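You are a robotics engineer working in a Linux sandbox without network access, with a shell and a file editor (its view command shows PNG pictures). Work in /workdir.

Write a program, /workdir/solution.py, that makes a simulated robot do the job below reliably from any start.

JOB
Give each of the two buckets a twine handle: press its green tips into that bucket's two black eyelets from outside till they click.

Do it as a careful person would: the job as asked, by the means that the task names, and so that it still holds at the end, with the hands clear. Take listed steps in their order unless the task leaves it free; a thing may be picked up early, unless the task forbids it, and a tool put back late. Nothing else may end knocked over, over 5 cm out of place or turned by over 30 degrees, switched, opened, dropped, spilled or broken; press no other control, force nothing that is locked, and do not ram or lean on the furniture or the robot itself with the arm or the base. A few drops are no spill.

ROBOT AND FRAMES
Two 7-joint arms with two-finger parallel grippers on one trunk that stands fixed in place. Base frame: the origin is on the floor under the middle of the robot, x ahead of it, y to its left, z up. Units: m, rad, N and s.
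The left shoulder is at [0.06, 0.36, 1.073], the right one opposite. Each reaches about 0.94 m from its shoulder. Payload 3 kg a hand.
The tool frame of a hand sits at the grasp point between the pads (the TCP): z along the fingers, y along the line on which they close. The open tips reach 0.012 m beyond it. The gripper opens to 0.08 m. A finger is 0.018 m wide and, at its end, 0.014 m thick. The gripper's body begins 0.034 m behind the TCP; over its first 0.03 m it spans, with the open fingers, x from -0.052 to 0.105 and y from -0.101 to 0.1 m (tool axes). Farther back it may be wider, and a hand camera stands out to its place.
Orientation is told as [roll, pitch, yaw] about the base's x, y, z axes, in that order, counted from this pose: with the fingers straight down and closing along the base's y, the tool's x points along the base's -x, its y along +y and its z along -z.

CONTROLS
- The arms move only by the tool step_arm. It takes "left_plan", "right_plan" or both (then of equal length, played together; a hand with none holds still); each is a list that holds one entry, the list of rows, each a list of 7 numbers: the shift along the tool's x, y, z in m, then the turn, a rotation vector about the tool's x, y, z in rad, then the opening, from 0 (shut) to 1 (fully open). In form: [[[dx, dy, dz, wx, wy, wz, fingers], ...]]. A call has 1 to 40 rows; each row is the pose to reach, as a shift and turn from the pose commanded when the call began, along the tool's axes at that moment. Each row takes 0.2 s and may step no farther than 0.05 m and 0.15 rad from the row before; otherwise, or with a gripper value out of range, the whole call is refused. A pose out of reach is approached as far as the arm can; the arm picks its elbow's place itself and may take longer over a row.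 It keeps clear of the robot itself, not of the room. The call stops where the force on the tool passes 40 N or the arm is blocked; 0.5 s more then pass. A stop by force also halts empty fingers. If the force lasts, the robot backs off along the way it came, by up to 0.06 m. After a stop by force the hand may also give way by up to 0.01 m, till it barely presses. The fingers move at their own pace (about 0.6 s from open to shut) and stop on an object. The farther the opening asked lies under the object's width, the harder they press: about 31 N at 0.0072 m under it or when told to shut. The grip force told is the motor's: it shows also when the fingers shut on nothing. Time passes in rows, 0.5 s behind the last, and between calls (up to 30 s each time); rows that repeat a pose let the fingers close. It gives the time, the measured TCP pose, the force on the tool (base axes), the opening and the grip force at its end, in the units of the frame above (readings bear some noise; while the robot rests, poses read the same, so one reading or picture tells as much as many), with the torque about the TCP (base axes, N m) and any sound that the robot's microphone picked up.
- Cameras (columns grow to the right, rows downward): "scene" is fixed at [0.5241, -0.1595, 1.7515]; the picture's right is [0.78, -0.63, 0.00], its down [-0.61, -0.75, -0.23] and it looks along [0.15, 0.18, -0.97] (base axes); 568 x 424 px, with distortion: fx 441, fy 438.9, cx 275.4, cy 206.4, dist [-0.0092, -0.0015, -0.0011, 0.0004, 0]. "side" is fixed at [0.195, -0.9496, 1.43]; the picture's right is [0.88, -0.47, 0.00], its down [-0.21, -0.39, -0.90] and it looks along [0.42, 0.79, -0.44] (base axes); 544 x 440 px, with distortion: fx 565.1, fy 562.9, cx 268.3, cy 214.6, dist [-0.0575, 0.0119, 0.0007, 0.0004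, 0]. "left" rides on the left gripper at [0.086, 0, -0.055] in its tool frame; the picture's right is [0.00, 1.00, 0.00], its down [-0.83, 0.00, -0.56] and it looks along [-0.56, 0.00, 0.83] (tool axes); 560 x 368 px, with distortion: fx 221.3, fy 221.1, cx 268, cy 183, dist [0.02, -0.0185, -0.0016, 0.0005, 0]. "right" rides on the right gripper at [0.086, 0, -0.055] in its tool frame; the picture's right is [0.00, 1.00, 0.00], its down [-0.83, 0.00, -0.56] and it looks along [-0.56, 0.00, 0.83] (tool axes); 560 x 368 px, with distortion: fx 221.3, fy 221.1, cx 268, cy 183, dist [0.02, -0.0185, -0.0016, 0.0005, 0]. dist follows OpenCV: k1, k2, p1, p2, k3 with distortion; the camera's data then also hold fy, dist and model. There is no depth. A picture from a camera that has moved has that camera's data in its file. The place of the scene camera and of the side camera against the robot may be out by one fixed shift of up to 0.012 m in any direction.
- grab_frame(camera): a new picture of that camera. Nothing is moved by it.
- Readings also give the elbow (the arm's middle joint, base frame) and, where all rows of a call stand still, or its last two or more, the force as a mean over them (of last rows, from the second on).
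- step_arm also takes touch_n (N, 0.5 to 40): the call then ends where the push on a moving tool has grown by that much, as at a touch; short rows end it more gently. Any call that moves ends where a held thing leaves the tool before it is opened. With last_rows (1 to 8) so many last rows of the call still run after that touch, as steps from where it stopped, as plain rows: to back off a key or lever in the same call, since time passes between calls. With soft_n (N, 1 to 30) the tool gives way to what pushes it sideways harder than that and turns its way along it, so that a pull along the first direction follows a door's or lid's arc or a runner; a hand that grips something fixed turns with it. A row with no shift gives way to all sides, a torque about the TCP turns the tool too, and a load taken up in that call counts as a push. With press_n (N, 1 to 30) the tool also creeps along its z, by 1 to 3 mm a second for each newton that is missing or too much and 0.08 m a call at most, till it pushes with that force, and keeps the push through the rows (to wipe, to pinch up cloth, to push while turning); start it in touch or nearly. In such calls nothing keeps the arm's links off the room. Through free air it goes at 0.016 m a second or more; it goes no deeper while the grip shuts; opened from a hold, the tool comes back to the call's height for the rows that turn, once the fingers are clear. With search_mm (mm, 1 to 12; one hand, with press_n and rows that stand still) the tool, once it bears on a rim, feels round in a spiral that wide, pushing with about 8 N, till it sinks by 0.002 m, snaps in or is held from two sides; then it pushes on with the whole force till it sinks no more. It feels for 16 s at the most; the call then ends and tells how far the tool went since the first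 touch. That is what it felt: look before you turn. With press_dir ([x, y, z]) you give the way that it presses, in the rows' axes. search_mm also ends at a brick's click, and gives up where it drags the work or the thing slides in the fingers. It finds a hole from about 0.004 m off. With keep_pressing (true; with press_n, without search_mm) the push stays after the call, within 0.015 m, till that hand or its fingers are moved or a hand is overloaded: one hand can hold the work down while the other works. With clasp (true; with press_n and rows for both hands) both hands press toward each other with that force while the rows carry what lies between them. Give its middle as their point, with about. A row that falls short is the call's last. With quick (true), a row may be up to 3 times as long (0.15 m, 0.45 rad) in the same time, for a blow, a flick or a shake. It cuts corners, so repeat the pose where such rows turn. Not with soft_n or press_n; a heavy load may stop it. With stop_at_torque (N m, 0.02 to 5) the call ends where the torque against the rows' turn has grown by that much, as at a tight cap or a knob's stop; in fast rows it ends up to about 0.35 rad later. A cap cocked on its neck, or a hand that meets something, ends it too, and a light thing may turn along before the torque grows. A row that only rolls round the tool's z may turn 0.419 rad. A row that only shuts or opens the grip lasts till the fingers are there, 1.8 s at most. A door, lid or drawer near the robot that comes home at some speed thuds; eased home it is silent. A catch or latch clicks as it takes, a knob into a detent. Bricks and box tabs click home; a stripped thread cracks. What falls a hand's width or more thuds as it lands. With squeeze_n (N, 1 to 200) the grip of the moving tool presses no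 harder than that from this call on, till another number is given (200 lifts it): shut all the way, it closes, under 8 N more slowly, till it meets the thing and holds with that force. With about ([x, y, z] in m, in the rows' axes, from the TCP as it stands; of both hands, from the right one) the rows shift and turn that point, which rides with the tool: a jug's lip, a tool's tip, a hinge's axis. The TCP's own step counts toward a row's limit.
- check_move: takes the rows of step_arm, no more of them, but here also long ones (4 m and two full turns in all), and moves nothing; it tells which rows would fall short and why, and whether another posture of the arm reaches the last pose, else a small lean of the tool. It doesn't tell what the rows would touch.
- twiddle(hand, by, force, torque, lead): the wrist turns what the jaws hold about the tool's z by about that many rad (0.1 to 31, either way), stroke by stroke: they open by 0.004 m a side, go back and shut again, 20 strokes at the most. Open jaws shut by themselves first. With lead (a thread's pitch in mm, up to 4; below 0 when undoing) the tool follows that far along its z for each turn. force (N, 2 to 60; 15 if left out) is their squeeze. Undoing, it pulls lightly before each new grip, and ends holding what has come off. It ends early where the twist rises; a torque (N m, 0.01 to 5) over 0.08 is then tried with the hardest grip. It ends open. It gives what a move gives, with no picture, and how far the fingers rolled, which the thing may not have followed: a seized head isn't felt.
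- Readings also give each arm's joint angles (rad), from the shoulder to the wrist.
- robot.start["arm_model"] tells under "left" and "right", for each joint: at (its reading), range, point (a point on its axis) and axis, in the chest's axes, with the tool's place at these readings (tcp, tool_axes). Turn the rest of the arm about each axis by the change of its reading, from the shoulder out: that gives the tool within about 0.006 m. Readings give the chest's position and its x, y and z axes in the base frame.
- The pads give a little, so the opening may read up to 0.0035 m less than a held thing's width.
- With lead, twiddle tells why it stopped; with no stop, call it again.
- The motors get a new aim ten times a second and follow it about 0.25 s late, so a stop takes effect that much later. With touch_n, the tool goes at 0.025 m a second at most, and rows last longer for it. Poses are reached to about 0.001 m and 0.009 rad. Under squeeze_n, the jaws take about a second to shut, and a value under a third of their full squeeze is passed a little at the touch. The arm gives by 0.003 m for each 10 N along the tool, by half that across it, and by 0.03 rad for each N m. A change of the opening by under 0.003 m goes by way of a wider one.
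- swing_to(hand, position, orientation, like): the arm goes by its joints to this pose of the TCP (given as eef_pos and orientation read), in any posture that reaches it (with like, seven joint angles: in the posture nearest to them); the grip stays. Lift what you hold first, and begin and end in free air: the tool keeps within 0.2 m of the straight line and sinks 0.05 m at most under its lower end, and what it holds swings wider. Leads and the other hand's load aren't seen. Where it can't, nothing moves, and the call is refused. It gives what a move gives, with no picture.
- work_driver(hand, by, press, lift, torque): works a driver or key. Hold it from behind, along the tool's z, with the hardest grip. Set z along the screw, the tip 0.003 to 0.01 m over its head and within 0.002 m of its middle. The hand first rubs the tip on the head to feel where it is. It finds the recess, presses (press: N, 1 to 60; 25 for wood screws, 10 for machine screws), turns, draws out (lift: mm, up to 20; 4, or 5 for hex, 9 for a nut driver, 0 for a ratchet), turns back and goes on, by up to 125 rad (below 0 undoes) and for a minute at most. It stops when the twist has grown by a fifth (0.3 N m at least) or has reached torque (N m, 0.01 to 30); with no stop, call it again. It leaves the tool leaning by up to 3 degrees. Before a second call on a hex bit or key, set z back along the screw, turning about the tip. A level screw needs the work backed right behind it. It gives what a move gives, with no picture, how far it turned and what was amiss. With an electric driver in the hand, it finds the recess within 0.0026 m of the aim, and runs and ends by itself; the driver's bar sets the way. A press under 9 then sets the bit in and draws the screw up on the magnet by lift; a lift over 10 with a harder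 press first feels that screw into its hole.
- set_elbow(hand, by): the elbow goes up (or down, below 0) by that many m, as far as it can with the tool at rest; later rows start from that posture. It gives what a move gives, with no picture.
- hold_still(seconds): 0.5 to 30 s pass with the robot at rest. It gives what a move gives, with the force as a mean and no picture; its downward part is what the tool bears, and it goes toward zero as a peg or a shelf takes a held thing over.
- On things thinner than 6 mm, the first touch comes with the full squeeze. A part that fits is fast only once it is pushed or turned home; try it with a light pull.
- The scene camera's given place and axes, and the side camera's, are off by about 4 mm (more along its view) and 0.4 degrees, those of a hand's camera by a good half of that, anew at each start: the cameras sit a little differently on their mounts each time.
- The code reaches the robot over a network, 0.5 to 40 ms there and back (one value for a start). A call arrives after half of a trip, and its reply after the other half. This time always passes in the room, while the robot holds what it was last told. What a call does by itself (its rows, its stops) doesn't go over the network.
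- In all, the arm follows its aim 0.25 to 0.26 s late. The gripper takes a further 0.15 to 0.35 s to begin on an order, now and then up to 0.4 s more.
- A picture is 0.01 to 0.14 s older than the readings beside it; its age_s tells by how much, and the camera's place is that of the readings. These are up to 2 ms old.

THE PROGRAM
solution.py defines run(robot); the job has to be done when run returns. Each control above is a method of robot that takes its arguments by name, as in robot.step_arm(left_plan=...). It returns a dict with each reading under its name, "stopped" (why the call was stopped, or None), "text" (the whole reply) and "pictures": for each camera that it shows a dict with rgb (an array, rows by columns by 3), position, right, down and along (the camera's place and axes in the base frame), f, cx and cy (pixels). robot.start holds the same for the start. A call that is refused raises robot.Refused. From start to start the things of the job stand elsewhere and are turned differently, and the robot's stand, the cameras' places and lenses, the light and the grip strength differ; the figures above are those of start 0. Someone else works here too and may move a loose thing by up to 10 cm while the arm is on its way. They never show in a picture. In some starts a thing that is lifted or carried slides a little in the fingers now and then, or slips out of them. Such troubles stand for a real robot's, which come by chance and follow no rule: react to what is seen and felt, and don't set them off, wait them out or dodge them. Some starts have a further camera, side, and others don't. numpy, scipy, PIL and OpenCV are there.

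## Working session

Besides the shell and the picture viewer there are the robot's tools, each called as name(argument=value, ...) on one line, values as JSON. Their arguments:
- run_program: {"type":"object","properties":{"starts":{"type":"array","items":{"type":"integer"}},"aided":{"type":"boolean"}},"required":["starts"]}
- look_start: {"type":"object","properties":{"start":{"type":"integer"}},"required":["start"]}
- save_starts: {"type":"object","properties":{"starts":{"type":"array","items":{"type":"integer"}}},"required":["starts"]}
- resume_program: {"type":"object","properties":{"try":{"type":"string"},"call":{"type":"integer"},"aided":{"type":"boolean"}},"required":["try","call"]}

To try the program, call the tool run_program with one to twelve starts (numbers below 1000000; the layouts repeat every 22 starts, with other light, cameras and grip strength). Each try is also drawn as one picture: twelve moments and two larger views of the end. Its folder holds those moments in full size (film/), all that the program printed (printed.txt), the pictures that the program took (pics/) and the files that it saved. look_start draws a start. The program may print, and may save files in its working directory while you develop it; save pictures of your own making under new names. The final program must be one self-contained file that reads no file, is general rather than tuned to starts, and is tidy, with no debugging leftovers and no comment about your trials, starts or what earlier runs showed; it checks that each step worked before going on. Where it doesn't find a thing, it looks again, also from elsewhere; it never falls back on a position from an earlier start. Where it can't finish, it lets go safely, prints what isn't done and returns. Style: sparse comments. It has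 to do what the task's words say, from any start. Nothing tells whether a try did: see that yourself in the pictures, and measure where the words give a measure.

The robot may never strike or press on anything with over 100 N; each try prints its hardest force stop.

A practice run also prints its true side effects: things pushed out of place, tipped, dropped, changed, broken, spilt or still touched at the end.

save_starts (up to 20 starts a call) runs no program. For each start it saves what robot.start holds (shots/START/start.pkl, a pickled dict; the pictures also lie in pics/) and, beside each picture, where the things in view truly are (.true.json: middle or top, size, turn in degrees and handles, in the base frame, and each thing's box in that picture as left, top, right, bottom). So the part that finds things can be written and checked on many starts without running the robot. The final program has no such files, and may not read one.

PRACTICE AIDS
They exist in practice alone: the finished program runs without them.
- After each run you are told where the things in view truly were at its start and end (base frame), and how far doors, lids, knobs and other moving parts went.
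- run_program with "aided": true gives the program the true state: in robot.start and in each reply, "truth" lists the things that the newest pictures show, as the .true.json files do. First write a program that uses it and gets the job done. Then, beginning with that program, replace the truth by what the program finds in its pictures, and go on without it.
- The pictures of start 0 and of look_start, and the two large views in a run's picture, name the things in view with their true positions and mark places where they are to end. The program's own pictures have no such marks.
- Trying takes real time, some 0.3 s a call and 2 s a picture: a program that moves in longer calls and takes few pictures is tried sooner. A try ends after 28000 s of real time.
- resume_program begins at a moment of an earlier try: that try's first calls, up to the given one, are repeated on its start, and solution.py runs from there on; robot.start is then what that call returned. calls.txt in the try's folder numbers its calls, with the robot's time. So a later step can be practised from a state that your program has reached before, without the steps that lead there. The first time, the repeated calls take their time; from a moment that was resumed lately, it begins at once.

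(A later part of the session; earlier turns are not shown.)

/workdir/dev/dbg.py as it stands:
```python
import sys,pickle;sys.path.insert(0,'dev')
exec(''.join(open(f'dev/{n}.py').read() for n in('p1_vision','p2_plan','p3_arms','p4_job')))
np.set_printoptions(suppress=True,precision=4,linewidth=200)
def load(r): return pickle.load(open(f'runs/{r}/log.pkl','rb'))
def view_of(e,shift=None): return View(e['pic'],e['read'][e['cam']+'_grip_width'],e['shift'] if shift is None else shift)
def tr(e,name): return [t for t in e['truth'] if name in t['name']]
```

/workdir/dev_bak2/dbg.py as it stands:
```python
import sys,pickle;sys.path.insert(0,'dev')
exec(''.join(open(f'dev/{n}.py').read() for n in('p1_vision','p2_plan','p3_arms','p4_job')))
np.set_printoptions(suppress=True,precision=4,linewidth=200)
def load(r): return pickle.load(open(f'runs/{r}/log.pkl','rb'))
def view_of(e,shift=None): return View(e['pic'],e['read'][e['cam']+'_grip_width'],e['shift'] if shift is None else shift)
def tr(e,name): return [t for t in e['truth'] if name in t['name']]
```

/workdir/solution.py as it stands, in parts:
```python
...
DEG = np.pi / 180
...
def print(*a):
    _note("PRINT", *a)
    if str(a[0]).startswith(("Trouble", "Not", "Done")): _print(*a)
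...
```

```bash
cd /workdir; for s in 9 16; do echo == $s; grep -n "PLAN\|FAULT\|Trouble\|put_down" runs/017_start$s/trace.txt | sed 's/np.float64//; s/array//' | cut -c1-215 | awk -F: '!seen[$2]++ || /PLAN.*\[.*\[/' | tail -12; done; python3 - <<'E'
exec(open('dev/dbg.py').read())
for r in ('017_start9','017_start16'):
    L=load(r); last=None; print(r)
    for i,e in enumerate(L):
        side='right' if '9' in r[4:] else 'left'
        if not e['buckets'] or len(e['buckets'][side][1])!=1: continue
        st=(np.round(e['buckets'][side][0]*[1,1,1/DEG],2).round(2).tolist()[:2],round(e['buckets'][side][0][2]/DEG/5)*5,[(np.round(c[:2],2).tolist(),round(a/DEG/10)*10) for c,a,ev in e['tips'][side]])
        if st!=last: print(i,e['name'],st)
        last=st
E
```

```text
== 9
551:PLAN from [  0.707  -0.187 -60.042] ((5.5), ([ 0.647, -0.348,  0.746]), 1, ['right@-90/1->(0.691,-0.155,50)'], 'left@390/-1->(0.691,-0.155,50)')
591:FAULT drop at eyelet
613:PLAN from [ 0.689 -0.154 48.397] ((6.3), ([ 0.622, -0.296,  0.746]), 1, ['left@90/1->(0.625,-0.106,80)'], 'left@378/-1->(0.625,-0.106,80)')
644:PLAN from [ 0.625 -0.106 80.381] ((4.7), ([ 0.629, -0.284,  0.746]), 1, ['left@90/1->(0.609,-0.058,90)'], 'left@378/-1->(0.609,-0.058,90)')
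674:PLAN from [ 0.61  -0.059 90.135] None
682:PLAN from [ 0.61  -0.058 90.41 ] None
717:PLAN from [ 0.682 -0.197 12.374] None
725:PLAN from [ 0.682 -0.197 12.367] ((12.6), ([ 0.634, -0.269,  0.746]), 1, ['right@90/-1->(0.794,-0.149,120)'], 'left@390/1->(0.714,-0.149,120)')
757:PLAN from [  0.794  -0.152 120.006] None
765:PLAN from [  0.793  -0.152 120.348] None
773:PLAN from [  0.793  -0.152 120.314] None
781:PLAN from [  0.793  -0.152 120.338] None
== 16
355:PLAN from [ 0.617  0.01  60.243] None
363:PLAN from [ 0.617  0.01  60.23 ] None
371:PLAN from [ 0.617  0.01  60.249] None
421:PLAN from [ 0.729 -0.139 19.239] ((3.1), ([ 0.605, -0.316,  0.746]), 1, ['right@-140/1->(0.729,-0.139,80)'], 'left@378/-1->(0.729,-0.139,80)')
501:PLAN from [ 0.726 -0.14  79.399] ((7.3), ([ 0.599, -0.268,  0.746]), 0, ['right@-140/1->(0.750,-0.132,-0)', 'right@-90/-1->(0.774,-0.124,-80)'], 'left@198/-1->(0.774,-0.124,-80)')
544:FAULT drop 1
562:PLAN from [  0.773  -0.123 -78.656] ((4.4), ([ 0.671, -0.217,  0.746]), 0, ['right@-90/-1->(0.773,-0.107,-80)'], 'left@198/-1->(0.773,-0.107,-80)')
668:PLAN from [ 0.614  0.009 58.232] ((4.7), ([0.719, 0.108, 0.746]), 0, ['left@90/1->(0.614,-0.023,60)'], 'right@162/-1->(0.614,-0.023,60)')
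698:PLAN from [ 0.616 -0.024 59.223] None
706:PLAN from [ 0.616 -0.025 59.274] None
722:PLAN from [ 0.616 -0.025 59.266] None
730:PLAN from [ 0.616 -0.025 59.285] None
017_start9
57 339 survey ([0.71, -0.19], -60, [([0.65, -0.35], 180)])
59 343 make_stroke/grip_bucket ([0.71, -0.19], -60, [([0.65, -0.35], 170)])
60 352 fit_tip/take_tip ([0.69, -0.15], 50, [([0.65, -0.35], 170)])
64 379 survey ([0.69, -0.15], 50, [([0.6, -0.26], 170)])
66 383 make_stroke/grip_bucket ([0.69, -0.15], 50, [([0.62, -0.3], -60)])
67 394 fit_tip/take_tip ([0.63, -0.11], 80, [([0.62, -0.3], -60)])
68 397 survey ([0.63, -0.11], 80, [([0.63, -0.29], -80)])
70 401 make_stroke/grip_bucket ([0.63, -0.11], 80, [([0.63, -0.28], -80)])
71 411 fit_tip/take_tip ([0.61, -0.06], 90, [([0.63, -0.28], -80)])
72 414 survey ([0.61, -0.06], 90, [([0.64, -0.27], -100)])
74 416 survey ([0.61, -0.06], 90, [([0.63, -0.27], -100)])
79 432 put_back/survey ([0.68, -0.2], 10, [([0.63, -0.27], -100)])
86 452 fit_tip/take_tip ([0.8, -0.15], 120, [([0.63, -0.27], -100)])
87 455 survey ([0.8, -0.15], 120, [([0.72, -0.25], -170)])
89 457 survey ([0.79, -0.15], 120, [([0.72, -0.25], -170)])
98 477 make_stroke/grip_bucket ([0.75, -0.16], 245, [([0.72, -0.25], -170)])
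99 488 put_back/survey ([0.71, -0.16], 370, [([0.72, -0.25], -170)])
101 492 put_back/survey ([0.7, -0.16], 375, [([0.72, -0.25], -170)])
017_start16
19 97 survey ([0.7, 0.06], -80, [([0.63, 0.2], -160)])
21 101 make_stroke/grip_bucket ([0.7, 0.06], -80, [([0.64, 0.2], -150)])
22 113 fit_tip/take_tip ([0.62, 0.01], 40, [([0.64, 0.2], -150)])
25 129 make_stroke/grip_bucket ([0.64, 0.02], 20, [([0.64, 0.2], -150)])
26 135 fit_tip/aim ([0.62, 0.01], 40, [([0.64, 0.2], -150)])
30 187 free_hands/put_down ([0.62, 0.01], 40, [([0.7, 0.09], -150)])
32 199 survey ([0.62, 0.01], 40, [([0.74, 0.11], 210)])
34 203 make_stroke/grip_bucket ([0.62, 0.01], 40, [([0.74, 0.11], -170)])
35 213 fit_tip/take_tip ([0.62, 0.01], 60, [([0.74, 0.11], -170)])
36 217 survey ([0.62, 0.01], 60, [([0.72, 0.11], 160)])
81 396 survey ([0.61, 0.01], 60, [([0.72, 0.11], 160)])
84 409 fit_tip/take_tip ([0.61, -0.02], 60, [([0.72, 0.11], 160)])
85 413 survey ([0.61, -0.02], 60, [([0.71, 0.11], 140)])
87 415 survey ([0.62, -0.02], 60, [([0.71, 0.11], 140)])
```

```bash
cd /workdir && ls && wc -l dev/p*.py && cat dev/build.sh && cat dev/p4_job.py
```

```text
dev
dev_bak1
dev_bak2
pics
runs
shots
solution.py
start0
v
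  525 dev/p1_vision.py
  297 dev/p2_plan.py
  102 dev/p3_arms.py
  402 dev/p4_job.py
 1326 total
#!/bin/sh
cd /workdir
cat dev/p1_vision.py dev/p2_plan.py dev/p3_arms.py dev/p4_job.py > dev/whole.py
if [ "$1" = final ]; then cp dev/whole.py solution.py; else cat dev/whole.py dev/tail.py > solution.py; fi
python3 -c "import ast;ast.parse(open('solution.py').read())" && python3 -c "import solution" && echo built


# ---------------------------------------------------------------- the job

ATTEMPTS = 6
PRESS_LIMIT = 10
NUDGES = [(0, 0), (0, 0), (0, 0.0018), (0, -0.0018)]


@contextmanager
def reporting():
    try:
        yield
    except Trouble as trouble:
        print(f"Trouble: {trouble}.")


def pair_up(known, centres, limit):
    """Pairs of a known thing and the index of the sighting that belongs to it."""
    if not known or not centres:
        return []
    distances = length(np.array([thing.centre for thing in known])[:, None] - np.array(centres))
    pairs = zip(*linear_sum_assignment(np.sqrt(np.minimum(distances, limit))))
    return [(known[row], column) for row, column in pairs if distances[row, column] < limit]


def survey_pose(x, y, yaw=0.0):
    return make_pose([x, y, 1.02], yaw, yaw, 15 * DEG)


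class Job:
    """Each bucket and each twine is named after the hand on whose side it stands."""

    def __init__(self, robot):
        self.arms = Arms(robot)
        self.table = None
        self.buckets = {}
        self.tips = {hand: [] for hand in HANDS}
        self.held = {hand: None for hand in HANDS}

    def loose_tips(self):
        return [tip for hand in HANDS for tip in self.tips[hand] if tip not in self.held.values()]

    def planner(self, side):
        return Planner(self.table, self.buckets[side], self.buckets[OTHER[side]], self.loose_tips())

    # Looking

    def first_look(self):
        arms, start = self.arms, self.arms.robot.start
        pictures = start["pictures"]
        first = {hand: View(pictures[hand], start[f"{hand}_grip_width"]) for hand in HANDS}
        rims = find_rims(list(first.values()))[:2] or find_rims([View(pictures["scene"])])[:2]
        middle = np.mean(rims, 0)[1] if rims else 0.0
        self.go_surveying(middle)
        for hand in HANDS:
            arms.shift[hand] = np.zeros(3)
            arms.shift[hand] = camera_shift([first[hand], arms.look(hand)])
        views = []
        for more in self.viewpoints(middle):
            views += more
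            rims = sorted(find_rims(views)[:2], key=lambda centre: -centre[1])
            angles = [eyelet_angle(views, centre) for centre in rims]
            if len(rims) < 2 or None in angles:
                continue
            self.buckets = {hand: Bucket(*found) for hand, found in zip(HANDS, zip(rims, angles))}
            self.table = Table(views, list(self.buckets.values()))
            tips = self.sight_tips(views)
            if len(tips) >= 4:
                return self.share_out(tips)
        raise Trouble("the two buckets and four tips were not all found")

    def go_surveying(self, middle):
        for hand in sorted(HANDS, key=lambda hand: SIDE[hand] * (self.arms.pose(hand)[1] - middle)):
            self.arms.travel(hand, survey_pose(0.63, middle + 0.22 * SIDE[hand]), FULL_OPENING)

    def viewpoints(self, middle):
        """Yields pictures of the table, from a new place each time."""
        arms = self.arms
        self.go_surveying(middle)
        yield [arms.look(hand) for hand in HANDS]
        for (x, aside, yaw), hand in itertools.product([(0.7, 0.3, -1.5), (0.55, 0.08, 0), (0.74, 0.12, -2.8)], HANDS):
            arms.park(OTHER[hand])
            arms.travel(hand, survey_pose(x, middle + aside * SIDE[hand], yaw * SIDE[hand]), FULL_OPENING)
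            yield [arms.look(hand)]

    def share_out(self, tips):
        """The two tips of one twine lie side by side."""
        pairs = sorted(itertools.combinations(tips, 2), key=lambda pair: length(pair[0].centre - pair[1].centre))
        twines = [pairs[0], next(pair for pair in pairs if not set(pair) & set(pairs[0]))]
        twines.sort(key=lambda pair: -pair[0].centre[1] - pair[1].centre[1])
        self.tips = {hand: list(pair) for hand, pair in zip(HANDS, twines)}

    def sight_tips(self, views):
        buckets = self.buckets.values()
        aloft = [point for bucket in buckets for point in bucket.seated_tips()]
        aloft += [self.arms.pose(hand)[:3] for hand in HANDS if isinstance(self.held[hand], Tip)]
        spots = [(view, spot) for view in views for spot in green_spots(view, buckets, self.table, aloft)]
        tips = []
        for view, spot in sorted(spots, key=lambda found: length(found[0].origin - found[1])):
            if all(length(spot - tip.centre) > 0.012 for tip in tips) and (tip := fit_tip(view, spot)):
                tips.append(tip)
        return tips

    def observe(self, views, limit=0.13):
        """Updates the buckets and loose tips that the views show, and returns them."""
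        rims = find_rims(views)
        buckets = pair_up(list(self.buckets.values()), rims, limit)
        for bucket, index in buckets:
            if steepest_sight(views, rims[index]) < 0.58 and length(rims[index] - bucket.centre) < 0.015:
                continue
            bucket.centre, angle = rims[index], eyelet_angle(views, rims[index])
            if angle is not None:
                bucket.angle += wrap(angle - bucket.angle, np.pi)
        sighted = self.sight_tips(views)
        tips = pair_up(self.loose_tips(), [tip.centre for tip in sighted], limit)
        for tip, index in tips:
            tip.update(sighted[index])
        return [thing for thing, _ in buckets + tips]

    def survey(self, side):
        """Looks from as many places as it takes to see the bucket and its loose tips; returns the views."""
        bucket = self.buckets[side]
        middle = np.mean([each.centre[1] for each in self.buckets.values()])
        views = []
        for more in self.viewpoints(middle):
            views += more
            found = self.observe(views, 0.5)
            if bucket in found and all(tip in found and tip.sure for tip in self.tips[side]):
                break
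        if bucket not in found:
            raise Trouble(f"the {side} bucket was not found")
        return views

    def check_seated(self, side, views):
        """A tip that has come out of its eyelet is to be fitted again."""
        bucket = self.buckets[side]
        strays = [tip for tip in self.sight_tips(views)
                  if all(length(tip.centre - known.centre) > 0.02 for known in self.loose_tips())]
        for eyelet, point in zip(list(bucket.filled), bucket.seated_tips()):
            shown = [shows_tip(view, point) for view in views if view.sees(point[None], [bucket])[0]]
            if strays and shown and not any(shown):
                bucket.filled.remove(eyelet)
                self.tips[side].append(strays.pop())

    # Handling a bucket

    def make_way(self, hand, pose):
        """Draws the other hand back with its tip until this one can come down at pose."""
        arms, other = self.arms, OTHER[hand]
        for _ in range(4):
            if self.held[other] is None or arms.can_reach(hand, raised(pose, HOVER_Z), pose):
                return
            arms.go(other, moved(arms.pose(other), -0.018 * heading(arms.pose(other)[3])), step=0.01)
        raise Trouble("the hands are in each other's way")

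    def grip_bucket(self, side, stroke):
        arms, bucket, hand = self.arms, self.buckets[side], stroke.grip.hand
        pose = rim_pose(bucket.place, stroke.grip)
        for _ in range(3):
            self.make_way(hand, pose)
            arms.travel(hand, raised(pose, HOVER_Z), RIM_OPENING)
            if bucket not in self.observe([arms.look(hand)]):
                raise Trouble(f"the {side} bucket is not where it was")
            if not self.planner(side).can_make(stroke, bucket.place, 0.006):
                raise Trouble(f"the way of the {side} bucket is no longer free")
            pose = rim_pose(bucket.place, stroke.grip)
            if length((pose - arms.pose(hand))[:2]) < 0.015:
                break
        else:
            raise Trouble(f"the {side} bucket keeps moving")
        arms.go(hand, moved(pose, 0.035 * -rotation_of(pose)[:, 2]))
        arms.go(hand, pose, touch_n=4)
        arms.settle(hand, pose)
        self.held[hand], bucket.handled_from = bucket, bucket.home
        arms.set_opening(hand, 0)
        if arms.width(hand) > 0.004:
            raise Trouble(f"the {hand} hand has caught more than the bucket's wall")

    def feel_bucket(self, bucket, grip):
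        """Updates a held bucket's place from the hand that holds it."""
        pose = self.arms.pose(grip.hand)
        outward = pose[3] - grip.side * np.pi / 2
        bucket.centre = at_height(pose, TABLE_Z) - RIM_GRIP_R * heading(outward)
        bucket.angle += wrap(outward - grip.bearing - bucket.angle)

    def make_stroke(self, side, stroke):
        """Takes the bucket by the rim and brings it to the stroke's end; the hand keeps its hold."""
        arms, bucket, hand = self.arms, self.buckets[side], stroke.grip.hand
        self.grip_bucket(side, stroke)
        change, path = stroke.end - bucket.place, rim_pose(places_between(bucket.place, stroke.end), stroke.grip)
        try:
            if length(change[:2]) > 0.004 or abs(change[2]) > 5 * DEG:
                bucket.angle += change[2] / 2
                arms.go(hand, *(moved(pose, -0.0005 * UP) for pose in path))
        finally:
            self.feel_bucket(bucket, stroke.grip)

    def let_go(self, hand):
        arms = self.arms
        arms.set_opening(hand, RIM_OPENING)
        self.held[hand] = None
        pose = arms.pose(hand)
        arms.go(hand, moved(pose, 0.03 * -rotation_of(pose)[:, 2]), raised(pose, max(HOVER_Z, pose[2] + 0.05)))

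    def move_bucket(self, side, strokes):
        for stroke in strokes:
            self.arms.park(OTHER[stroke.grip.hand])
            self.make_stroke(side, stroke)
            self.let_go(stroke.grip.hand)

    def put_back(self, side):
        """While the other bucket is still to be done, it is left some more room."""
        self.survey(side)
        strokes = self.planner(side).route_home(0.025 if self.tips[OTHER[side]] else 0)
        if strokes is None:
            raise Trouble(f"there is no way to put the {side} bucket back")
        self.move_bucket(side, strokes)
        self.check_seated(side, self.survey(side))
        if not self.buckets[side].at_home:
            raise Trouble(f"the {side} bucket is not back in its place")

    # Handling a tip

    def grasp_pose(self, hand, tip):
        slant = self.planner(hand).slant_now(hand, tip)
        if slant is None:
            raise Trouble("the tip can't be taken as it lies now")
        return tip_pose(tip, slant), tip_opening(slant)

    def take_tip(self, hand, tip):
        arms = self.arms
        arms.park(OTHER[hand])
        pose, opening = self.grasp_pose(hand, tip)
        for _ in range(4):
            arms.travel(hand, raised(pose, HOVER_Z), opening)
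            if tip not in self.observe([arms.look(hand)]) or not tip.sure:
                raise Trouble("the tip is not where it was")
            pose, opening = self.grasp_pose(hand, tip)
            if length((pose - arms.pose(hand))[:2]) < 0.015:
                break
        else:
            raise Trouble("the tip keeps moving")
        arms.travel(hand, raised(pose, HOVER_Z), opening)
        arms.settle(hand, raised(pose, HOVER_Z), 0.002)
        arms.go(hand, moved(pose, 0.03 * UP), touch_n=5)
        slant, close = wrap(pose[3] - tip.angle), fit_tip(arms.look(hand), tip.centre)
        if close is None or length(close.centre - tip.centre) > 0.008:
            raise Trouble("the tip is not under the hand")
        tip.update(close)
        if abs(wrap(tip.angle + slant - pose[3])) > 20 * DEG:
            raise Trouble("the tip points another way")
        pose = tip_pose(tip, slant)
        arms.settle(hand, moved(pose, 0.012 * UP))
        arms.follow(hand, [pose], touch_n=3)
        arms.settle(hand, pose)
        self.held[hand] = tip
        arms.set_opening(hand, 0)
        if not 0.009 < arms.width(hand) < 0.0135:
            raise Trouble("the fingers missed the tip")

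    def carry_tip(self, hand, goal):
        """Lifts the tip and takes it the short way round its bucket."""
        arms, centre = self.arms, self.buckets[hand].centre
        start, goal = arms.pose(hand), unwound(hand, goal)
        offsets = np.array([start[:3], goal[:3]]) - centre
        first, last = azimuth(offsets)
        path = np.linspace(start, goal, 12)
        radii = np.maximum(np.linspace(*length(offsets[:, :2]), 12), STANDOFF_R)
        path[:, :3] = centre + radii[:, None] * heading(np.linspace(first, first + wrap(last - first), 12))
        path[:, 2] = EYELET_Z + TIP_AXIS_BELOW if self.planner(hand).neighbour_gap(path[:, :3]).min() > 0.03 else HOVER_Z
        arms.go(hand, raised(start, max(start[2], TIP_GRIP_Z + 0.02)), raised(start, path[0, 2]), *path, step=0.02)

    def put_down(self, hand):
        """Lays the held tip on the nearest free spot, where it can be taken again."""
        arms, tip, bucket, planner = self.arms, self.held[hand], self.buckets[hand], self.planner(hand)
        self.observe([arms.look(each) for each in HANDS])
        arms.park(OTHER[hand])
        here = arms.pose(hand)
        spots = [Tip(at_height(spot, TIP_Z), angle) for spot in spots_round(bucket.centre, 0.19, 0.02)
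                 for angle in np.arange(0, 360, 30) * DEG if self.table.inside(spot) > 0.045]
        poses = [unwound(hand, tip_pose(spot, 0)) for spot in spots]
        for index in np.argsort([length((pose - here)[:2]) + 0.04 * abs(pose[3] - here[3]) for pose in poses]):
            pose = poses[index]
            if (clear_of(pose, bucket, bucket.place, 0.02) and planner.hand_fits(hand, pose, 0.05)
                    and strain(hand, pose) < 0.6):
                self.carry_tip(hand, pose)
                arms.go(hand, raised(pose, arms.pose(hand)[2]))
                arms.go(hand, moved(pose, 0.02 * UP), touch_n=5)
                arms.follow(hand, [pose], touch_n=2)
                tip.centre, tip.angle = spots[index].centre, spots[index].angle
                return

    def aim(self, hand, plan, nudge):
        """The pose at which the held tip's pin touches the eyelet's hole, and the way into it."""
        arms, bucket = self.arms, self.buckets[hand]
        self.feel_bucket(bucket, plan.holding.grip)
        arms.go(hand, moved(eyelet_pose(bucket.place, plan.eyelet, STANDOFF_R), -0.001 * UP), step=0.01)
        view = arms.look(hand)
        held, hole = held_tip(view), find_hole(view, bucket.centre, bucket.angle + plan.eyelet * np.pi)
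        if held is None or hole is None:
            raise Trouble("the held tip or the eyelet is not where it should be")
        (nose, lean), outward = held, azimuth(hole - bucket.centre)
        print("hole", round((hole[2] - EYELET_Z) * 1000, 1), round(wrap(outward - bucket.angle, np.pi) * 84.5, 1))
        pose = make_pose(hole + nudge[0] * heading(outward + np.pi / 2) + nudge[1] * UP, outward + np.pi, outward, lean)
        return moved(pose, -rotation_of(pose) @ nose), -heading(outward)

    def press_in(self, hand, touching, inward):
        """Presses the held tip in, step by step; returns whether it has clicked home."""
        arms = self.arms
        arms.go(hand, moved(touching, -0.004 * inward), step=0.005)
        arms.settle(hand, moved(touching, -0.004 * inward), 0.0006)
        clicks, rest = arms.clicks, arms.force(hand)
        arms.go(hand, moved(touching, 0.003 * inward), step=0.002)
        for _ in range(9):
            push = (rest - arms.force(hand)) @ inward
            print(f"depth {(arms.pose(hand) - touching)[:3] @ inward*1000:.1f} push {push:.1f} clicks {arms.clicks - clicks}")
            if arms.clicks > clicks or push > PRESS_LIMIT:
                break
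            arms.go(hand, moved(arms.pose(hand), 0.002 * inward), step=0.001)
        if arms.clicks > clicks:
            arms.go(hand, moved(arms.pose(hand), -0.003 * inward), step=0.001)
            return True
        # A tip that withstands a pull has clicked unheard.
        stopped = arms.follow(hand, [moved(touching, -0.012 * inward)], step=0.002, touch_n=PRESS_LIMIT + 8)
        return bool(stopped) and arms.width(hand) > 0.009 and (arms.pose(hand) - touching)[:3] @ inward > 0.003

    def fit_tip(self, hand):
        arms, bucket = self.arms, self.buckets[hand]
        plan = self.planner(hand).best_plan(hand, [tip for tip in self.tips[hand] if tip.sure])
        if plan is None:
            raise Trouble(f"no tip of the {hand} twine can be reached")
        self.move_bucket(hand, plan.turning)
        self.take_tip(hand, plan.tip)
        end = plan.holding.end
        beyond = max((bucket.centre - at_height(end, TABLE_Z)) @ heading(end[2] + plan.eyelet * np.pi), 0)
        self.carry_tip(hand, eyelet_pose(end, plan.eyelet, STANDOFF_R + beyond))
        if not self.holds_tip_aloft(hand):
            raise Trouble("the tip has slipped out of the fingers")
        self.make_stroke(hand, plan.holding)
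        if not any(self.press_in(hand, *self.aim(hand, plan, nudge)) for nudge in NUDGES):
            raise Trouble("the tip didn't click")
        self.feel_bucket(bucket, plan.holding.grip)
        self.let_go(hand)
        if not shows_tip(arms.look(hand), eyelet_point(bucket.place, plan.eyelet, EYELET_R + BLOCK_LENGTH / 2)):
            raise Trouble("the tip didn't stay in the eyelet")
        bucket.filled.append(plan.eyelet)
        self.tips[hand].remove(plan.tip)
        self.let_go(OTHER[hand])

    # The whole job

    def holds_tip_aloft(self, hand):
        return (isinstance(self.held[hand], Tip) and self.arms.width(hand) > 0.009
                and self.arms.pose(hand)[2] > TIP_GRIP_Z + 0.012)

    def free_hands(self):
        """Lets go of the bucket, and lays down a tip that is still held."""
        for hand in sorted(HANDS, key=lambda hand: isinstance(self.held[hand], Tip)):
            if isinstance(self.held[hand], Tip):
                self.held[hand].centre, self.held[hand].evidence = at_height(self.arms.pose(hand), TIP_Z), 0.0
            for _ in range(3):
                if self.holds_tip_aloft(hand):
                    with reporting():
                        self.put_down(hand)
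            if self.held[hand] is not None:
                with reporting():
                    self.let_go(hand)

    def persist(self, step, *arguments):
        """Tries a step until it works or has failed too often; returns whether it worked."""
        for _ in range(ATTEMPTS):
            with reporting():
                step(*arguments)
                return True
            self.free_hands()
        return False

    def fit_handle(self, side):
        while self.tips[side]:
            self.survey(side)
            self.fit_tip(side)

    def work(self):
        if not self.persist(self.first_look):
            print("Not done: the buckets and tips were not found, so no handle is fitted.")
            return
        for side in 2 * HANDS:
            if self.tips[side]:
                self.persist(self.fit_handle, side)
                self.persist(self.put_back, side)
        for hand in HANDS:
            self.persist(self.arms.park, hand)
        for side, bucket in self.buckets.items():
            if len(bucket.filled) < 2:
                print(f"Not done: {2 - len(bucket.filled)} of the {side} bucket's eyelets got no tip.")
            if not bucket.at_home:
                print(f"Not done: the {side} bucket is not back in its place.")


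def run(robot):
    Job(robot).work()
```

```bash
cd /workdir && cat dev/p2_plan.py && cat dev/p3_arms.py
```

```text
# ---------------------------------------------------------------- planning
# A pose is (x, y, z, yaw, tilt about x, tilt about y); at yaw 0 the hand's camera looks along +x.

SIDE = {"left": 1, "right": -1}
SHOULDER = {hand: np.array([0.06, 0.36 * SIDE[hand], 1.073]) for hand in HANDS}
ROLL_MIDDLE, ROLL_SPAN = -0.785, 2.72
MAX_REACH = 0.698
HOVER_Z = RIM_Z + 0.06
RIM_GRIP_Z, RIM_GRIP_R, WALL_SLOPE, RIM_OPENING = RIM_Z - 0.0114, 0.083, 7 * DEG, 0.024
TIP_GRIP_Z, TIP_GRIP_BACK, TIP_LEAN = TABLE_Z + 0.0145, 0.004, 8 * DEG
TIP_AXIS_BELOW = TIP_GRIP_Z - TIP_Z
SEATED_R, STANDOFF_R = EYELET_R + BLOCK_LENGTH / 2 + TIP_GRIP_BACK, 0.14
# Outline of a hand from above when it is down at a tip: (behind, ahead, half width).
HAND_OUTLINE = np.array([[-0.044, 0.026, 0.102], [0.0, 0.044, 0.03], [-0.118, 0.0, 0.026]])

Grip = namedtuple("Grip", "hand bearing side")
Stroke = namedtuple("Stroke", "grip end")
Plan = namedtuple("Plan", "cost tip eyelet turning holding")


def make_pose(point, yaw, lean_toward=0.0, lean=0.0):
    tilt = lean * heading(np.add(lean_toward, np.pi / 2))
    parts = (*np.moveaxis(np.asarray(point, float), -1, 0), yaw, tilt[..., 0], tilt[..., 1])
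    return np.stack(np.broadcast_arrays(*parts), -1)


def rotation_of(pose):
    tilt = Rotation.from_rotvec([pose[4], pose[5], 0])
    return (tilt * Rotation.from_rotvec(pose[3] * UP)).as_matrix() @ TOOL_DOWN


def pose_of(point, rotation):
    back = -rotation[:, 2]
    tilt = unit(np.cross(UP, back)) * np.arccos(np.clip(back[2], -1, 1))
    ahead = Rotation.from_rotvec(-tilt).apply(-rotation[:, 0])
    return np.array([*point, azimuth(ahead), tilt[0], tilt[1]])


def moved(pose, shift):
    return pose + np.concatenate([shift, np.zeros(3)])


def raised(pose, z):
    return moved(pose, (z - pose[2]) * UP)


def rim_pose(place, grip):
    angle = place[..., 2] + grip.bearing
    return make_pose(at_height(place, RIM_GRIP_Z) + RIM_GRIP_R * heading(angle), angle + grip.side * np.pi / 2,
                     angle, WALL_SLOPE)


def tip_pose(tip, slant):
    yaw = tip.angle + slant
    return make_pose(at_height(tip.centre, TIP_GRIP_Z) - TIP_GRIP_BACK * heading(tip.angle), yaw, yaw + np.pi, TIP_LEAN)


def eyelet_pose(place, eyelet, radius):
    outward = place[..., 2] + eyelet * np.pi
    return make_pose(eyelet_point(place, eyelet, radius) + TIP_AXIS_BELOW * UP, outward + np.pi, outward, TIP_LEAN)


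def wrist_of(hand, pose):
    """The tool's backward axis, the wrist's point on that axis, and the wrist's joint."""
    back = unit(np.stack([pose[..., 5], -pose[..., 4], np.ones_like(pose[..., 4])], -1))
    top = pose[..., :3] + 0.207 * back
    to_shoulder = SHOULDER[hand] - top
    return back, top, top + 0.088 * unit(to_shoulder - back * np.sum(to_shoulder * back, -1)[..., None])


def arm_azimuth(hand, pose):
    return azimuth(wrist_of(hand, pose)[1] - SHOULDER[hand])


def wrist_roll(hand, pose):
    """The last joint's angle, from the middle of its range."""
    return wrap(pose[..., 3] - arm_azimuth(hand, pose) - SIDE[hand] * ROLL_MIDDLE)


def unwound(hand, pose):
    """The same pose, with its yaw counted as the last joint has to turn."""
    yaw = arm_azimuth(hand, pose) + SIDE[hand] * ROLL_MIDDLE + wrist_roll(hand, pose)
    return np.array([*pose[:3], yaw, *pose[4:]])


def strain(hand, pose, slack=0.0):
    """0 for a comfortable pose, rising to 1 at the arm's limits, and infinite beyond them."""
    reach = length(wrist_of(hand, pose)[2] - SHOULDER[hand])
    roll, across_body = SIDE[hand] * wrist_roll(hand, pose), -SIDE[hand] * arm_azimuth(hand, pose)
    roll = np.maximum(roll, 0.75 * np.maximum(across_body - 0.3, 0) - roll)
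    worst = np.maximum((reach - MAX_REACH) / 0.05, (roll - ROLL_SPAN) / 0.3)
    return np.where(worst > slack / 0.05, np.inf, np.maximum(worst + 1, 0))


def arm_balls(hand, pose):
    """Balls that cover a hand, its camera, wrist and forearm."""
    back, top, wrist = wrist_of(hand, pose)
    behind, across = rotation_of(pose)[:, :2].T
    line = wrist - SHOULDER[hand]
    span = min(length(line), 0.715)
    along = (0.327 ** 2 - 0.393 ** 2 + span ** 2) / (2 * span)
    elbow = SHOULDER[hand] + along * unit(line) + (np.sqrt(0.327 ** 2 - along ** 2) + 0.02) * UP
    body = pose[:3] + 0.065 * back
    parts = [(body - 0.07 * across, body + 0.07 * across, 6, 0.036), (body - 0.02 * behind, body + 0.085 * behind, 4, 0.03),
             (body + 0.05 * back, top + 0.04 * back, 5, 0.05), (top, wrist, 3, 0.06), (wrist, elbow, 8, 0.06)]
    return (np.vstack([np.linspace(a, b, count) for a, b, count, _ in parts]),
            np.concatenate([np.full(count, radius) for *_, count, radius in parts]))


def arm_gap(hand, pose, other_pose):
    (points, radii), (others, other_radii) = arm_balls(hand, pose), arm_balls(OTHER[hand], other_pose)
    return np.min(length(points[:, None] - others) - radii[:, None] - other_radii)


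def outline_gap(pose, points, outline=HAND_OUTLINE):
    """Level distance of points from the boxes of a hand's outline."""
    offset = at_height(points, 0) - at_height(pose, 0)
    ahead, aside = (offset @ heading(pose[3]))[..., None], (offset @ heading(pose[3] + np.pi / 2))[..., None]
    beyond = np.maximum(np.maximum(outline[:, 0] - ahead, ahead - outline[:, 1]), 0)
    return np.hypot(beyond, np.maximum(np.abs(aside) - outline[:, 2], 0)).min(-1)


def clear_of(pose, bucket, place, margin):
    """Whether a hand that is down at the table stays clear of the bucket standing at place."""
    gaps = [outline_gap(pose, eyelet_point(place, eyelet, SEATED_R)) - 0.012 for eyelet in bucket.filled]
    return min([outline_gap(pose, place) - RIM_R - BEAD_R, *gaps]) > margin


def tip_opening(slant):
    return 0.028 + 0.016 * abs(np.sin(slant))


def twine_needed(wound, distance):
    """Length of twine from a seated tip, by this angle round the bucket, to a tip on the table."""
    wall = 0.08
    ends = np.array([EYELET_R + BLOCK_LENGTH, max(distance, wall)])
    level = np.sum(np.sqrt(ends ** 2 - wall ** 2) - wall * np.arccos(wall / ends)) + wall * abs(wound)
    return np.hypot(level, EYELET_Z - TIP_Z)


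def places_between(start, goal):
    count = int(max(length(goal[:2] - start[:2]) / 0.008, abs(goal[2] - start[2]) / (4 * DEG))) + 1
    return np.linspace(start, goal, count + 1)


def spots_round(centre, reach, spacing=0.016):
    span = np.arange(-(reach // spacing), reach // spacing + 1) * spacing
    offsets = np.array(list(itertools.product(span, span)))
    return centre[:2] + offsets[length(offsets) <= reach]


@dataclass
class Planner:
    """Chooses where one bucket is slid and turned to, and where the hands take hold."""
    table: Table
    bucket: Bucket
    neighbour: Bucket
    loose_tips: list

    def without(self, tip):
        return replace(self, loose_tips=[other for other in self.loose_tips if other is not tip])

    def neighbour_gap(self, points):
        gaps = [length(points[..., :2] - point[:2]) - 0.016 for point in self.neighbour.seated_tips()]
        return np.min([length(points[..., :2] - self.neighbour.centre[:2]) - RIM_R - BEAD_R, *gaps], 0)

    def has_room(self, places, slack=0.0):
        """Whether the bucket fits at these places, or is at least no more cramped than now."""
        places = np.vstack([self.bucket.place, places])
        rooms = [self.neighbour_gap(places) - RIM_R - 0.008, self.table.inside(places) - FOOT_R + 0.005,
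                 self.table.card_gap(places) - FOOT_R - 0.01]
        rooms += [length(places[:, :2] - tip.centre[:2]) - FOOT_R - 0.022 for tip in self.loose_tips]
        rooms += [self.neighbour_gap(eyelet_point(places, eyelet, EYELET_R + BLOCK_LENGTH)) - 0.008
                  for eyelet in self.bucket.filled]
        return np.all([room[1:] >= min(room[0], 0) - slack for room in rooms], 0)

    def grip_strain(self, grip, places, slack=0.0):
        outer_finger = at_height(places, 0) + (RIM_GRIP_R + 0.021) * heading(places[..., 2] + grip.bearing)
        fits = np.minimum(self.neighbour_gap(outer_finger) - 0.015, self.table.card_gap(outer_finger) - 0.035) > -slack
        return np.where(fits, strain(grip.hand, rim_pose(places, grip), slack), np.inf)

    def can_make(self, stroke, start, slack):
        path = places_between(start, stroke.end)
        return self.has_room(path, slack).all() and np.isfinite(self.grip_strain(stroke.grip, path, slack)).all()

    def route(self, goal):
        """Strokes that slide and turn the bucket to goal, or None."""
        now = self.bucket.place
        if length(goal[:2] - now[:2]) < 0.002 and abs(goal[2] - now[2]) < 6 * DEG:
            return []
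        if not self.has_room(places_between(now, goal), 0.002).all():
            return None
        grips = [Grip(hand, way * bearing * DEG, side) for hand in HANDS for bearing in range(20, 161, 10)
                 for way in (-1, 1) for side in (-1, 1)]
        for count in range(1, 5):
            strokes = []
            for start, end in itertools.pairwise(np.linspace(now, goal, count + 1)):
                path = places_between(start, end)
                costs = [self.grip_strain(grip, path).max() + 0.3 * abs(np.cos(grip.bearing)) for grip in grips]
                if min(costs) < 0.9 + 0.1 * count:
                    strokes.append(Stroke(grips[np.argmin(costs)], end))
            if len(strokes) == count:
                return strokes
        return None

    def route_home(self, spare):
        """Strokes that put the bucket back, up to spare farther from its neighbour than it stood."""
        home, now = self.bucket.home, self.bucket.place
        wanted = home[:2] + spare * unit(home[:2] - self.neighbour.centre[:2])
        nearest = now[2] + wrap(home[2] - now[2])
        turns = [nearest + whole * 2 * np.pi + off * DEG for whole in (-1, 0, 1) for off in (0, -15, 15)]
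        goals = [np.array([*centre, turn]) for centre in spots_round(home, 0.036, 0.008) for turn in turns
                 if abs(turn - now[2]) < 280 * DEG]
        goals.sort(key=lambda goal: length(goal[:2] - wanted) / 0.02 + abs(goal[2] - now[2]) / (90 * DEG)
                   + abs(wrap(goal[2] - home[2])) / (15 * DEG))
        return next((strokes for strokes in map(self.route, goals) if strokes is not None), None)

    def hand_fits(self, hand, pose, opening):
        """Whether the hand can go down to the table at pose; this bucket is left out."""
        corners = [pose[:3] + ahead * heading(pose[3]) + way * half * heading(pose[3] + np.pi / 2)
                   for *ends, half in HAND_OUTLINE for ahead in ends for way in (-1, 1)]
        fingers = np.array([[-0.009, 0.009, opening / 2 + 0.014]])
        return (np.isfinite(strain(hand, pose)) and self.table.card_gap(np.array(corners)).min() > 0
                and clear_of(pose, self.neighbour, self.neighbour.place, 0.006)
                and all(outline_gap(pose, tip.centre, fingers) > 0.009 for tip in self.loose_tips))

    def slants(self, hand, tip):
        """Angles between hand and tip at which it can be taken; the closing fingers straighten it."""
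        return [slant for slant in np.array([0, 10, -10, 20, -20, 30, -30]) * DEG
                if self.without(tip).hand_fits(hand, tip_pose(tip, slant), tip_opening(slant))]

    def slant_now(self, hand, tip):
        """The least slant at which the tip can be taken as the bucket stands now, or None."""
        return next((slant for slant in self.slants(hand, tip)
                     if clear_of(tip_pose(tip, slant), self.bucket, self.bucket.place, 0.003)), None)

    def work_places(self, hand, tip, centres):
        """Yields the costs, for these centres, of each way to hold the bucket with an eyelet facing the hand."""
        bucket, now = self.bucket, self.bucket.place
        for eyelet, facing in itertools.product({0, 1} - set(bucket.filled), np.arange(20, 181, 10) * DEG * SIDE[hand]):
            rotation = wrap(facing - now[2] - eyelet * np.pi)
            places = at_height(centres, now[2] + rotation)
            fingers, camera = (eyelet_point(places, eyelet, STANDOFF_R + reach) for reach in (0, 0.1))
            over_table = self.table.inside(fingers)
            fits = (self.has_room(places) & (over_table > 0.02) & (self.neighbour_gap(fingers) > 0.035)
                    & (self.table.card_gap(camera) > 0))
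            costs = np.where(fits, np.maximum(0.06 - over_table, 0) / 0.02, np.inf)
            costs += 1.5 * strain(hand, eyelet_pose(places, eyelet, STANDOFF_R))
            costs += (abs(rotation) + abs(now[2] + rotation - bucket.home[2])) / (90 * DEG)
            wound = 0
            if bucket.filled:
                wound = wrap(azimuth(tip.centre - bucket.centre) - now[2] - bucket.filled[0] * np.pi) - rotation
                costs += max(twine_needed(wound, length((tip.centre - bucket.centre)[:2])) - 0.31, 0) / 0.03
            for offset, side in itertools.product((-30, -18, 18, 30), (-1, 1)):
                grip = Grip(OTHER[hand], (eyelet + 1) * np.pi + offset * DEG, side)
                over_twine = offset * wound > 0
                yield costs + 1.5 * self.grip_strain(grip, places) + abs(offset) / 20 + over_twine, eyelet, grip, places

    def plan(self, hand, tip):
        """The cheapest way to get this tip into an eyelet, or None.

        The bucket is turned and set aside, the tip is taken, and the other hand brings the bucket to it.
        """
        now, later = self.bucket.place, self.without(tip)
        centres = spots_round(now, 0.13)
        poses = {slant: tip_pose(tip, slant) for slant in self.slants(hand, tip)}
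        if not poses:
            return None
        aside_costs = np.min([np.where(outline_gap(pose, centres) > RIM_R + BEAD_R + 0.008,
                                       abs(slant) / (15 * DEG) + strain(hand, pose), np.inf)
                              for slant, pose in poses.items()], 0)
        aside_costs[~replace(self, bucket=replace(self.bucket, filled=[])).has_room(at_height(centres, 0))] = np.inf
        slides = aside_costs + length(centres - now[:2]) / 0.04 + length(centres[:, None] - centres) / 0.035
        options = [(total, index, eyelet, Stroke(grip, places[index]))
                   for costs, eyelet, grip, places in later.work_places(hand, tip, centres)
                   for index, total in enumerate(costs + slides.min(1)) if np.isfinite(total)]
        for cost, index, eyelet, holding in sorted(options, key=lambda option: option[0])[:1500]:
            aside = at_height(centres[slides[index].argmin()], holding.end[2])
            if (any(clear_of(pose, self.bucket, aside, 0.008) for pose in poses.values())
                    and later.can_make(holding, aside, 0.001)
                    and arm_gap(hand, eyelet_pose(holding.end, eyelet, SEATED_R), rim_pose(holding.end, holding.grip)) > 0.03
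                    and (turning := self.route(aside)) is not None):
                return Plan(cost, tip, eyelet, turning, holding)
        return None

    def best_plan(self, hand, tips):
        """The plan for one of the tips that also leaves the other easiest to fit."""
        def with_sequel(plan):
            end = plan.holding.end
            bucket = replace(self.bucket, centre=at_height(end, TABLE_Z), angle=end[2], filled=[plan.eyelet])
            later = replace(self.without(plan.tip), bucket=bucket)
            sequels = [later.plan(hand, tip) for tip in tips if tip is not plan.tip]
            return plan.cost + sum(sequel.cost if sequel else 20 for sequel in sequels)

        return min(filter(None, (self.plan(hand, tip) for tip in tips)), key=with_sequel, default=None)


# ---------------------------------------------------------------- moving

FULL_OPENING = 0.08


class Trouble(Exception):
    """A step didn't work out; the scene has to be looked at afresh."""


class Arms:
    """Moves the hands to poses in the base frame, and takes their pictures."""

    def __init__(self, robot):
        self.robot, self.state = robot, robot.start
        self.opening = {hand: self.width(hand) for hand in HANDS}
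        self.bias = {hand: np.zeros(6) for hand in HANDS}
        self.shift = {hand: np.zeros(3) for hand in HANDS}
        self.clicks = 0

    def pose(self, hand):
        rotation = Rotation.from_euler("xyz", self.state[f"{hand}_orientation"]).as_matrix() @ TOOL_DOWN
        return unwound(hand, pose_of(self.state[f"{hand}_eef_pos"], rotation) + self.bias[hand])

    def width(self, hand):
        return self.state[f"{hand}_grip_width"]

    def force(self, hand):
        return np.array(self.state[f"{hand}_force"])

    def look(self, hand):
        view = View(self.robot.grab_frame(camera=hand)["pictures"][hand], self.width(hand), self.shift[hand])
        self.bias[hand] += unwound(hand, pose_of(view.tcp, view.tool)) - self.pose(hand)
        return view

    def interpolate(self, hand, waypoints, step, turn):
        poses = [self.pose(hand)]
        for waypoint in waypoints:
            change = unwound(hand, waypoint) - poses[-1]
            count = int(max(length(change[:3]) / step, length(change[3:]) / turn)) + 1
            poses += list(np.linspace(poses[-1], poses[-1] + change, count + 1)[1:])
        return poses[1:]

    def rows(self, hand, poses):
        here = self.pose(hand)
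        frame, fingers = rotation_of(here), min(self.opening[hand] / FULL_OPENING, 1)
        rows = [[*(pose - here)[:3] @ frame, *Rotation.from_matrix(frame.T @ rotation_of(pose)).as_rotvec(), fingers]
                for pose in poses]
        return {f"{hand}_plan": [np.round(rows, 6).tolist()]}

    def can_reach(self, hand, *waypoints):
        rows = self.rows(hand, self.interpolate(hand, waypoints, 0.06, 0.3))
        return "fall short" not in self.robot.check_move(**rows)["text"]

    def play(self, hand, poses, **options):
        try:
            self.state = self.robot.step_arm(**self.rows(hand, poses), **options)
        except self.robot.Refused as refusal:
            raise Trouble(f"a move of the {hand} hand was refused: {refusal}")
        self.clicks += any(line.startswith("heard") and "snap" in line for line in self.state["text"].splitlines())
        return self.state["stopped"]

    def follow(self, hand, waypoints, step=0.03, turn=0.1, **options):
        """Moves through the waypoints; returns why it stopped short, or None."""
        poses = self.interpolate(hand, waypoints, step, turn)
        for first in range(0, len(poses), 24):
            part = poses[first:first + 24]
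            if stopped := self.play(hand, part, **options):
                return stopped
            miss = part[-1] - self.pose(hand)
            if length(miss[:3]) > 0.015 or length(miss[3:]) > 0.045:
                return "the pose was not reached"
        return None

    def go(self, hand, *waypoints, **options):
        if stopped := self.follow(hand, waypoints, **options):
            raise Trouble(f"the {hand} hand stopped: {stopped}")

    def settle(self, hand, goal, tolerance=0.001):
        for _ in range(4):
            miss = unwound(hand, goal) - self.pose(hand)
            if length(miss[:3]) < tolerance and length(miss[3:]) < 0.015:
                return
            self.go(hand, self.pose(hand) + 0.8 * miss)

    def set_opening(self, hand, opening):
        self.opening[hand] = opening
        self.play(hand, [self.pose(hand)])

    def travel(self, hand, goal, opening=None):
        """Goes to a pose above the buckets, rising first."""
        here = self.pose(hand)
        if here[2] < HOVER_Z - 0.01:
            self.go(hand, raised(here, HOVER_Z))
        opening = self.opening[hand] if opening is None else opening
        if abs(opening - self.opening[hand]) > 0.001 or length(unwound(hand, goal) - here) > 0.02:
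            self.opening[hand] = opening
            self.go(hand, goal)

    def park(self, hand):
        self.travel(hand, make_pose([0.5, 0.42 * SIDE[hand], 1.03], -0.8 * SIDE[hand]))
```

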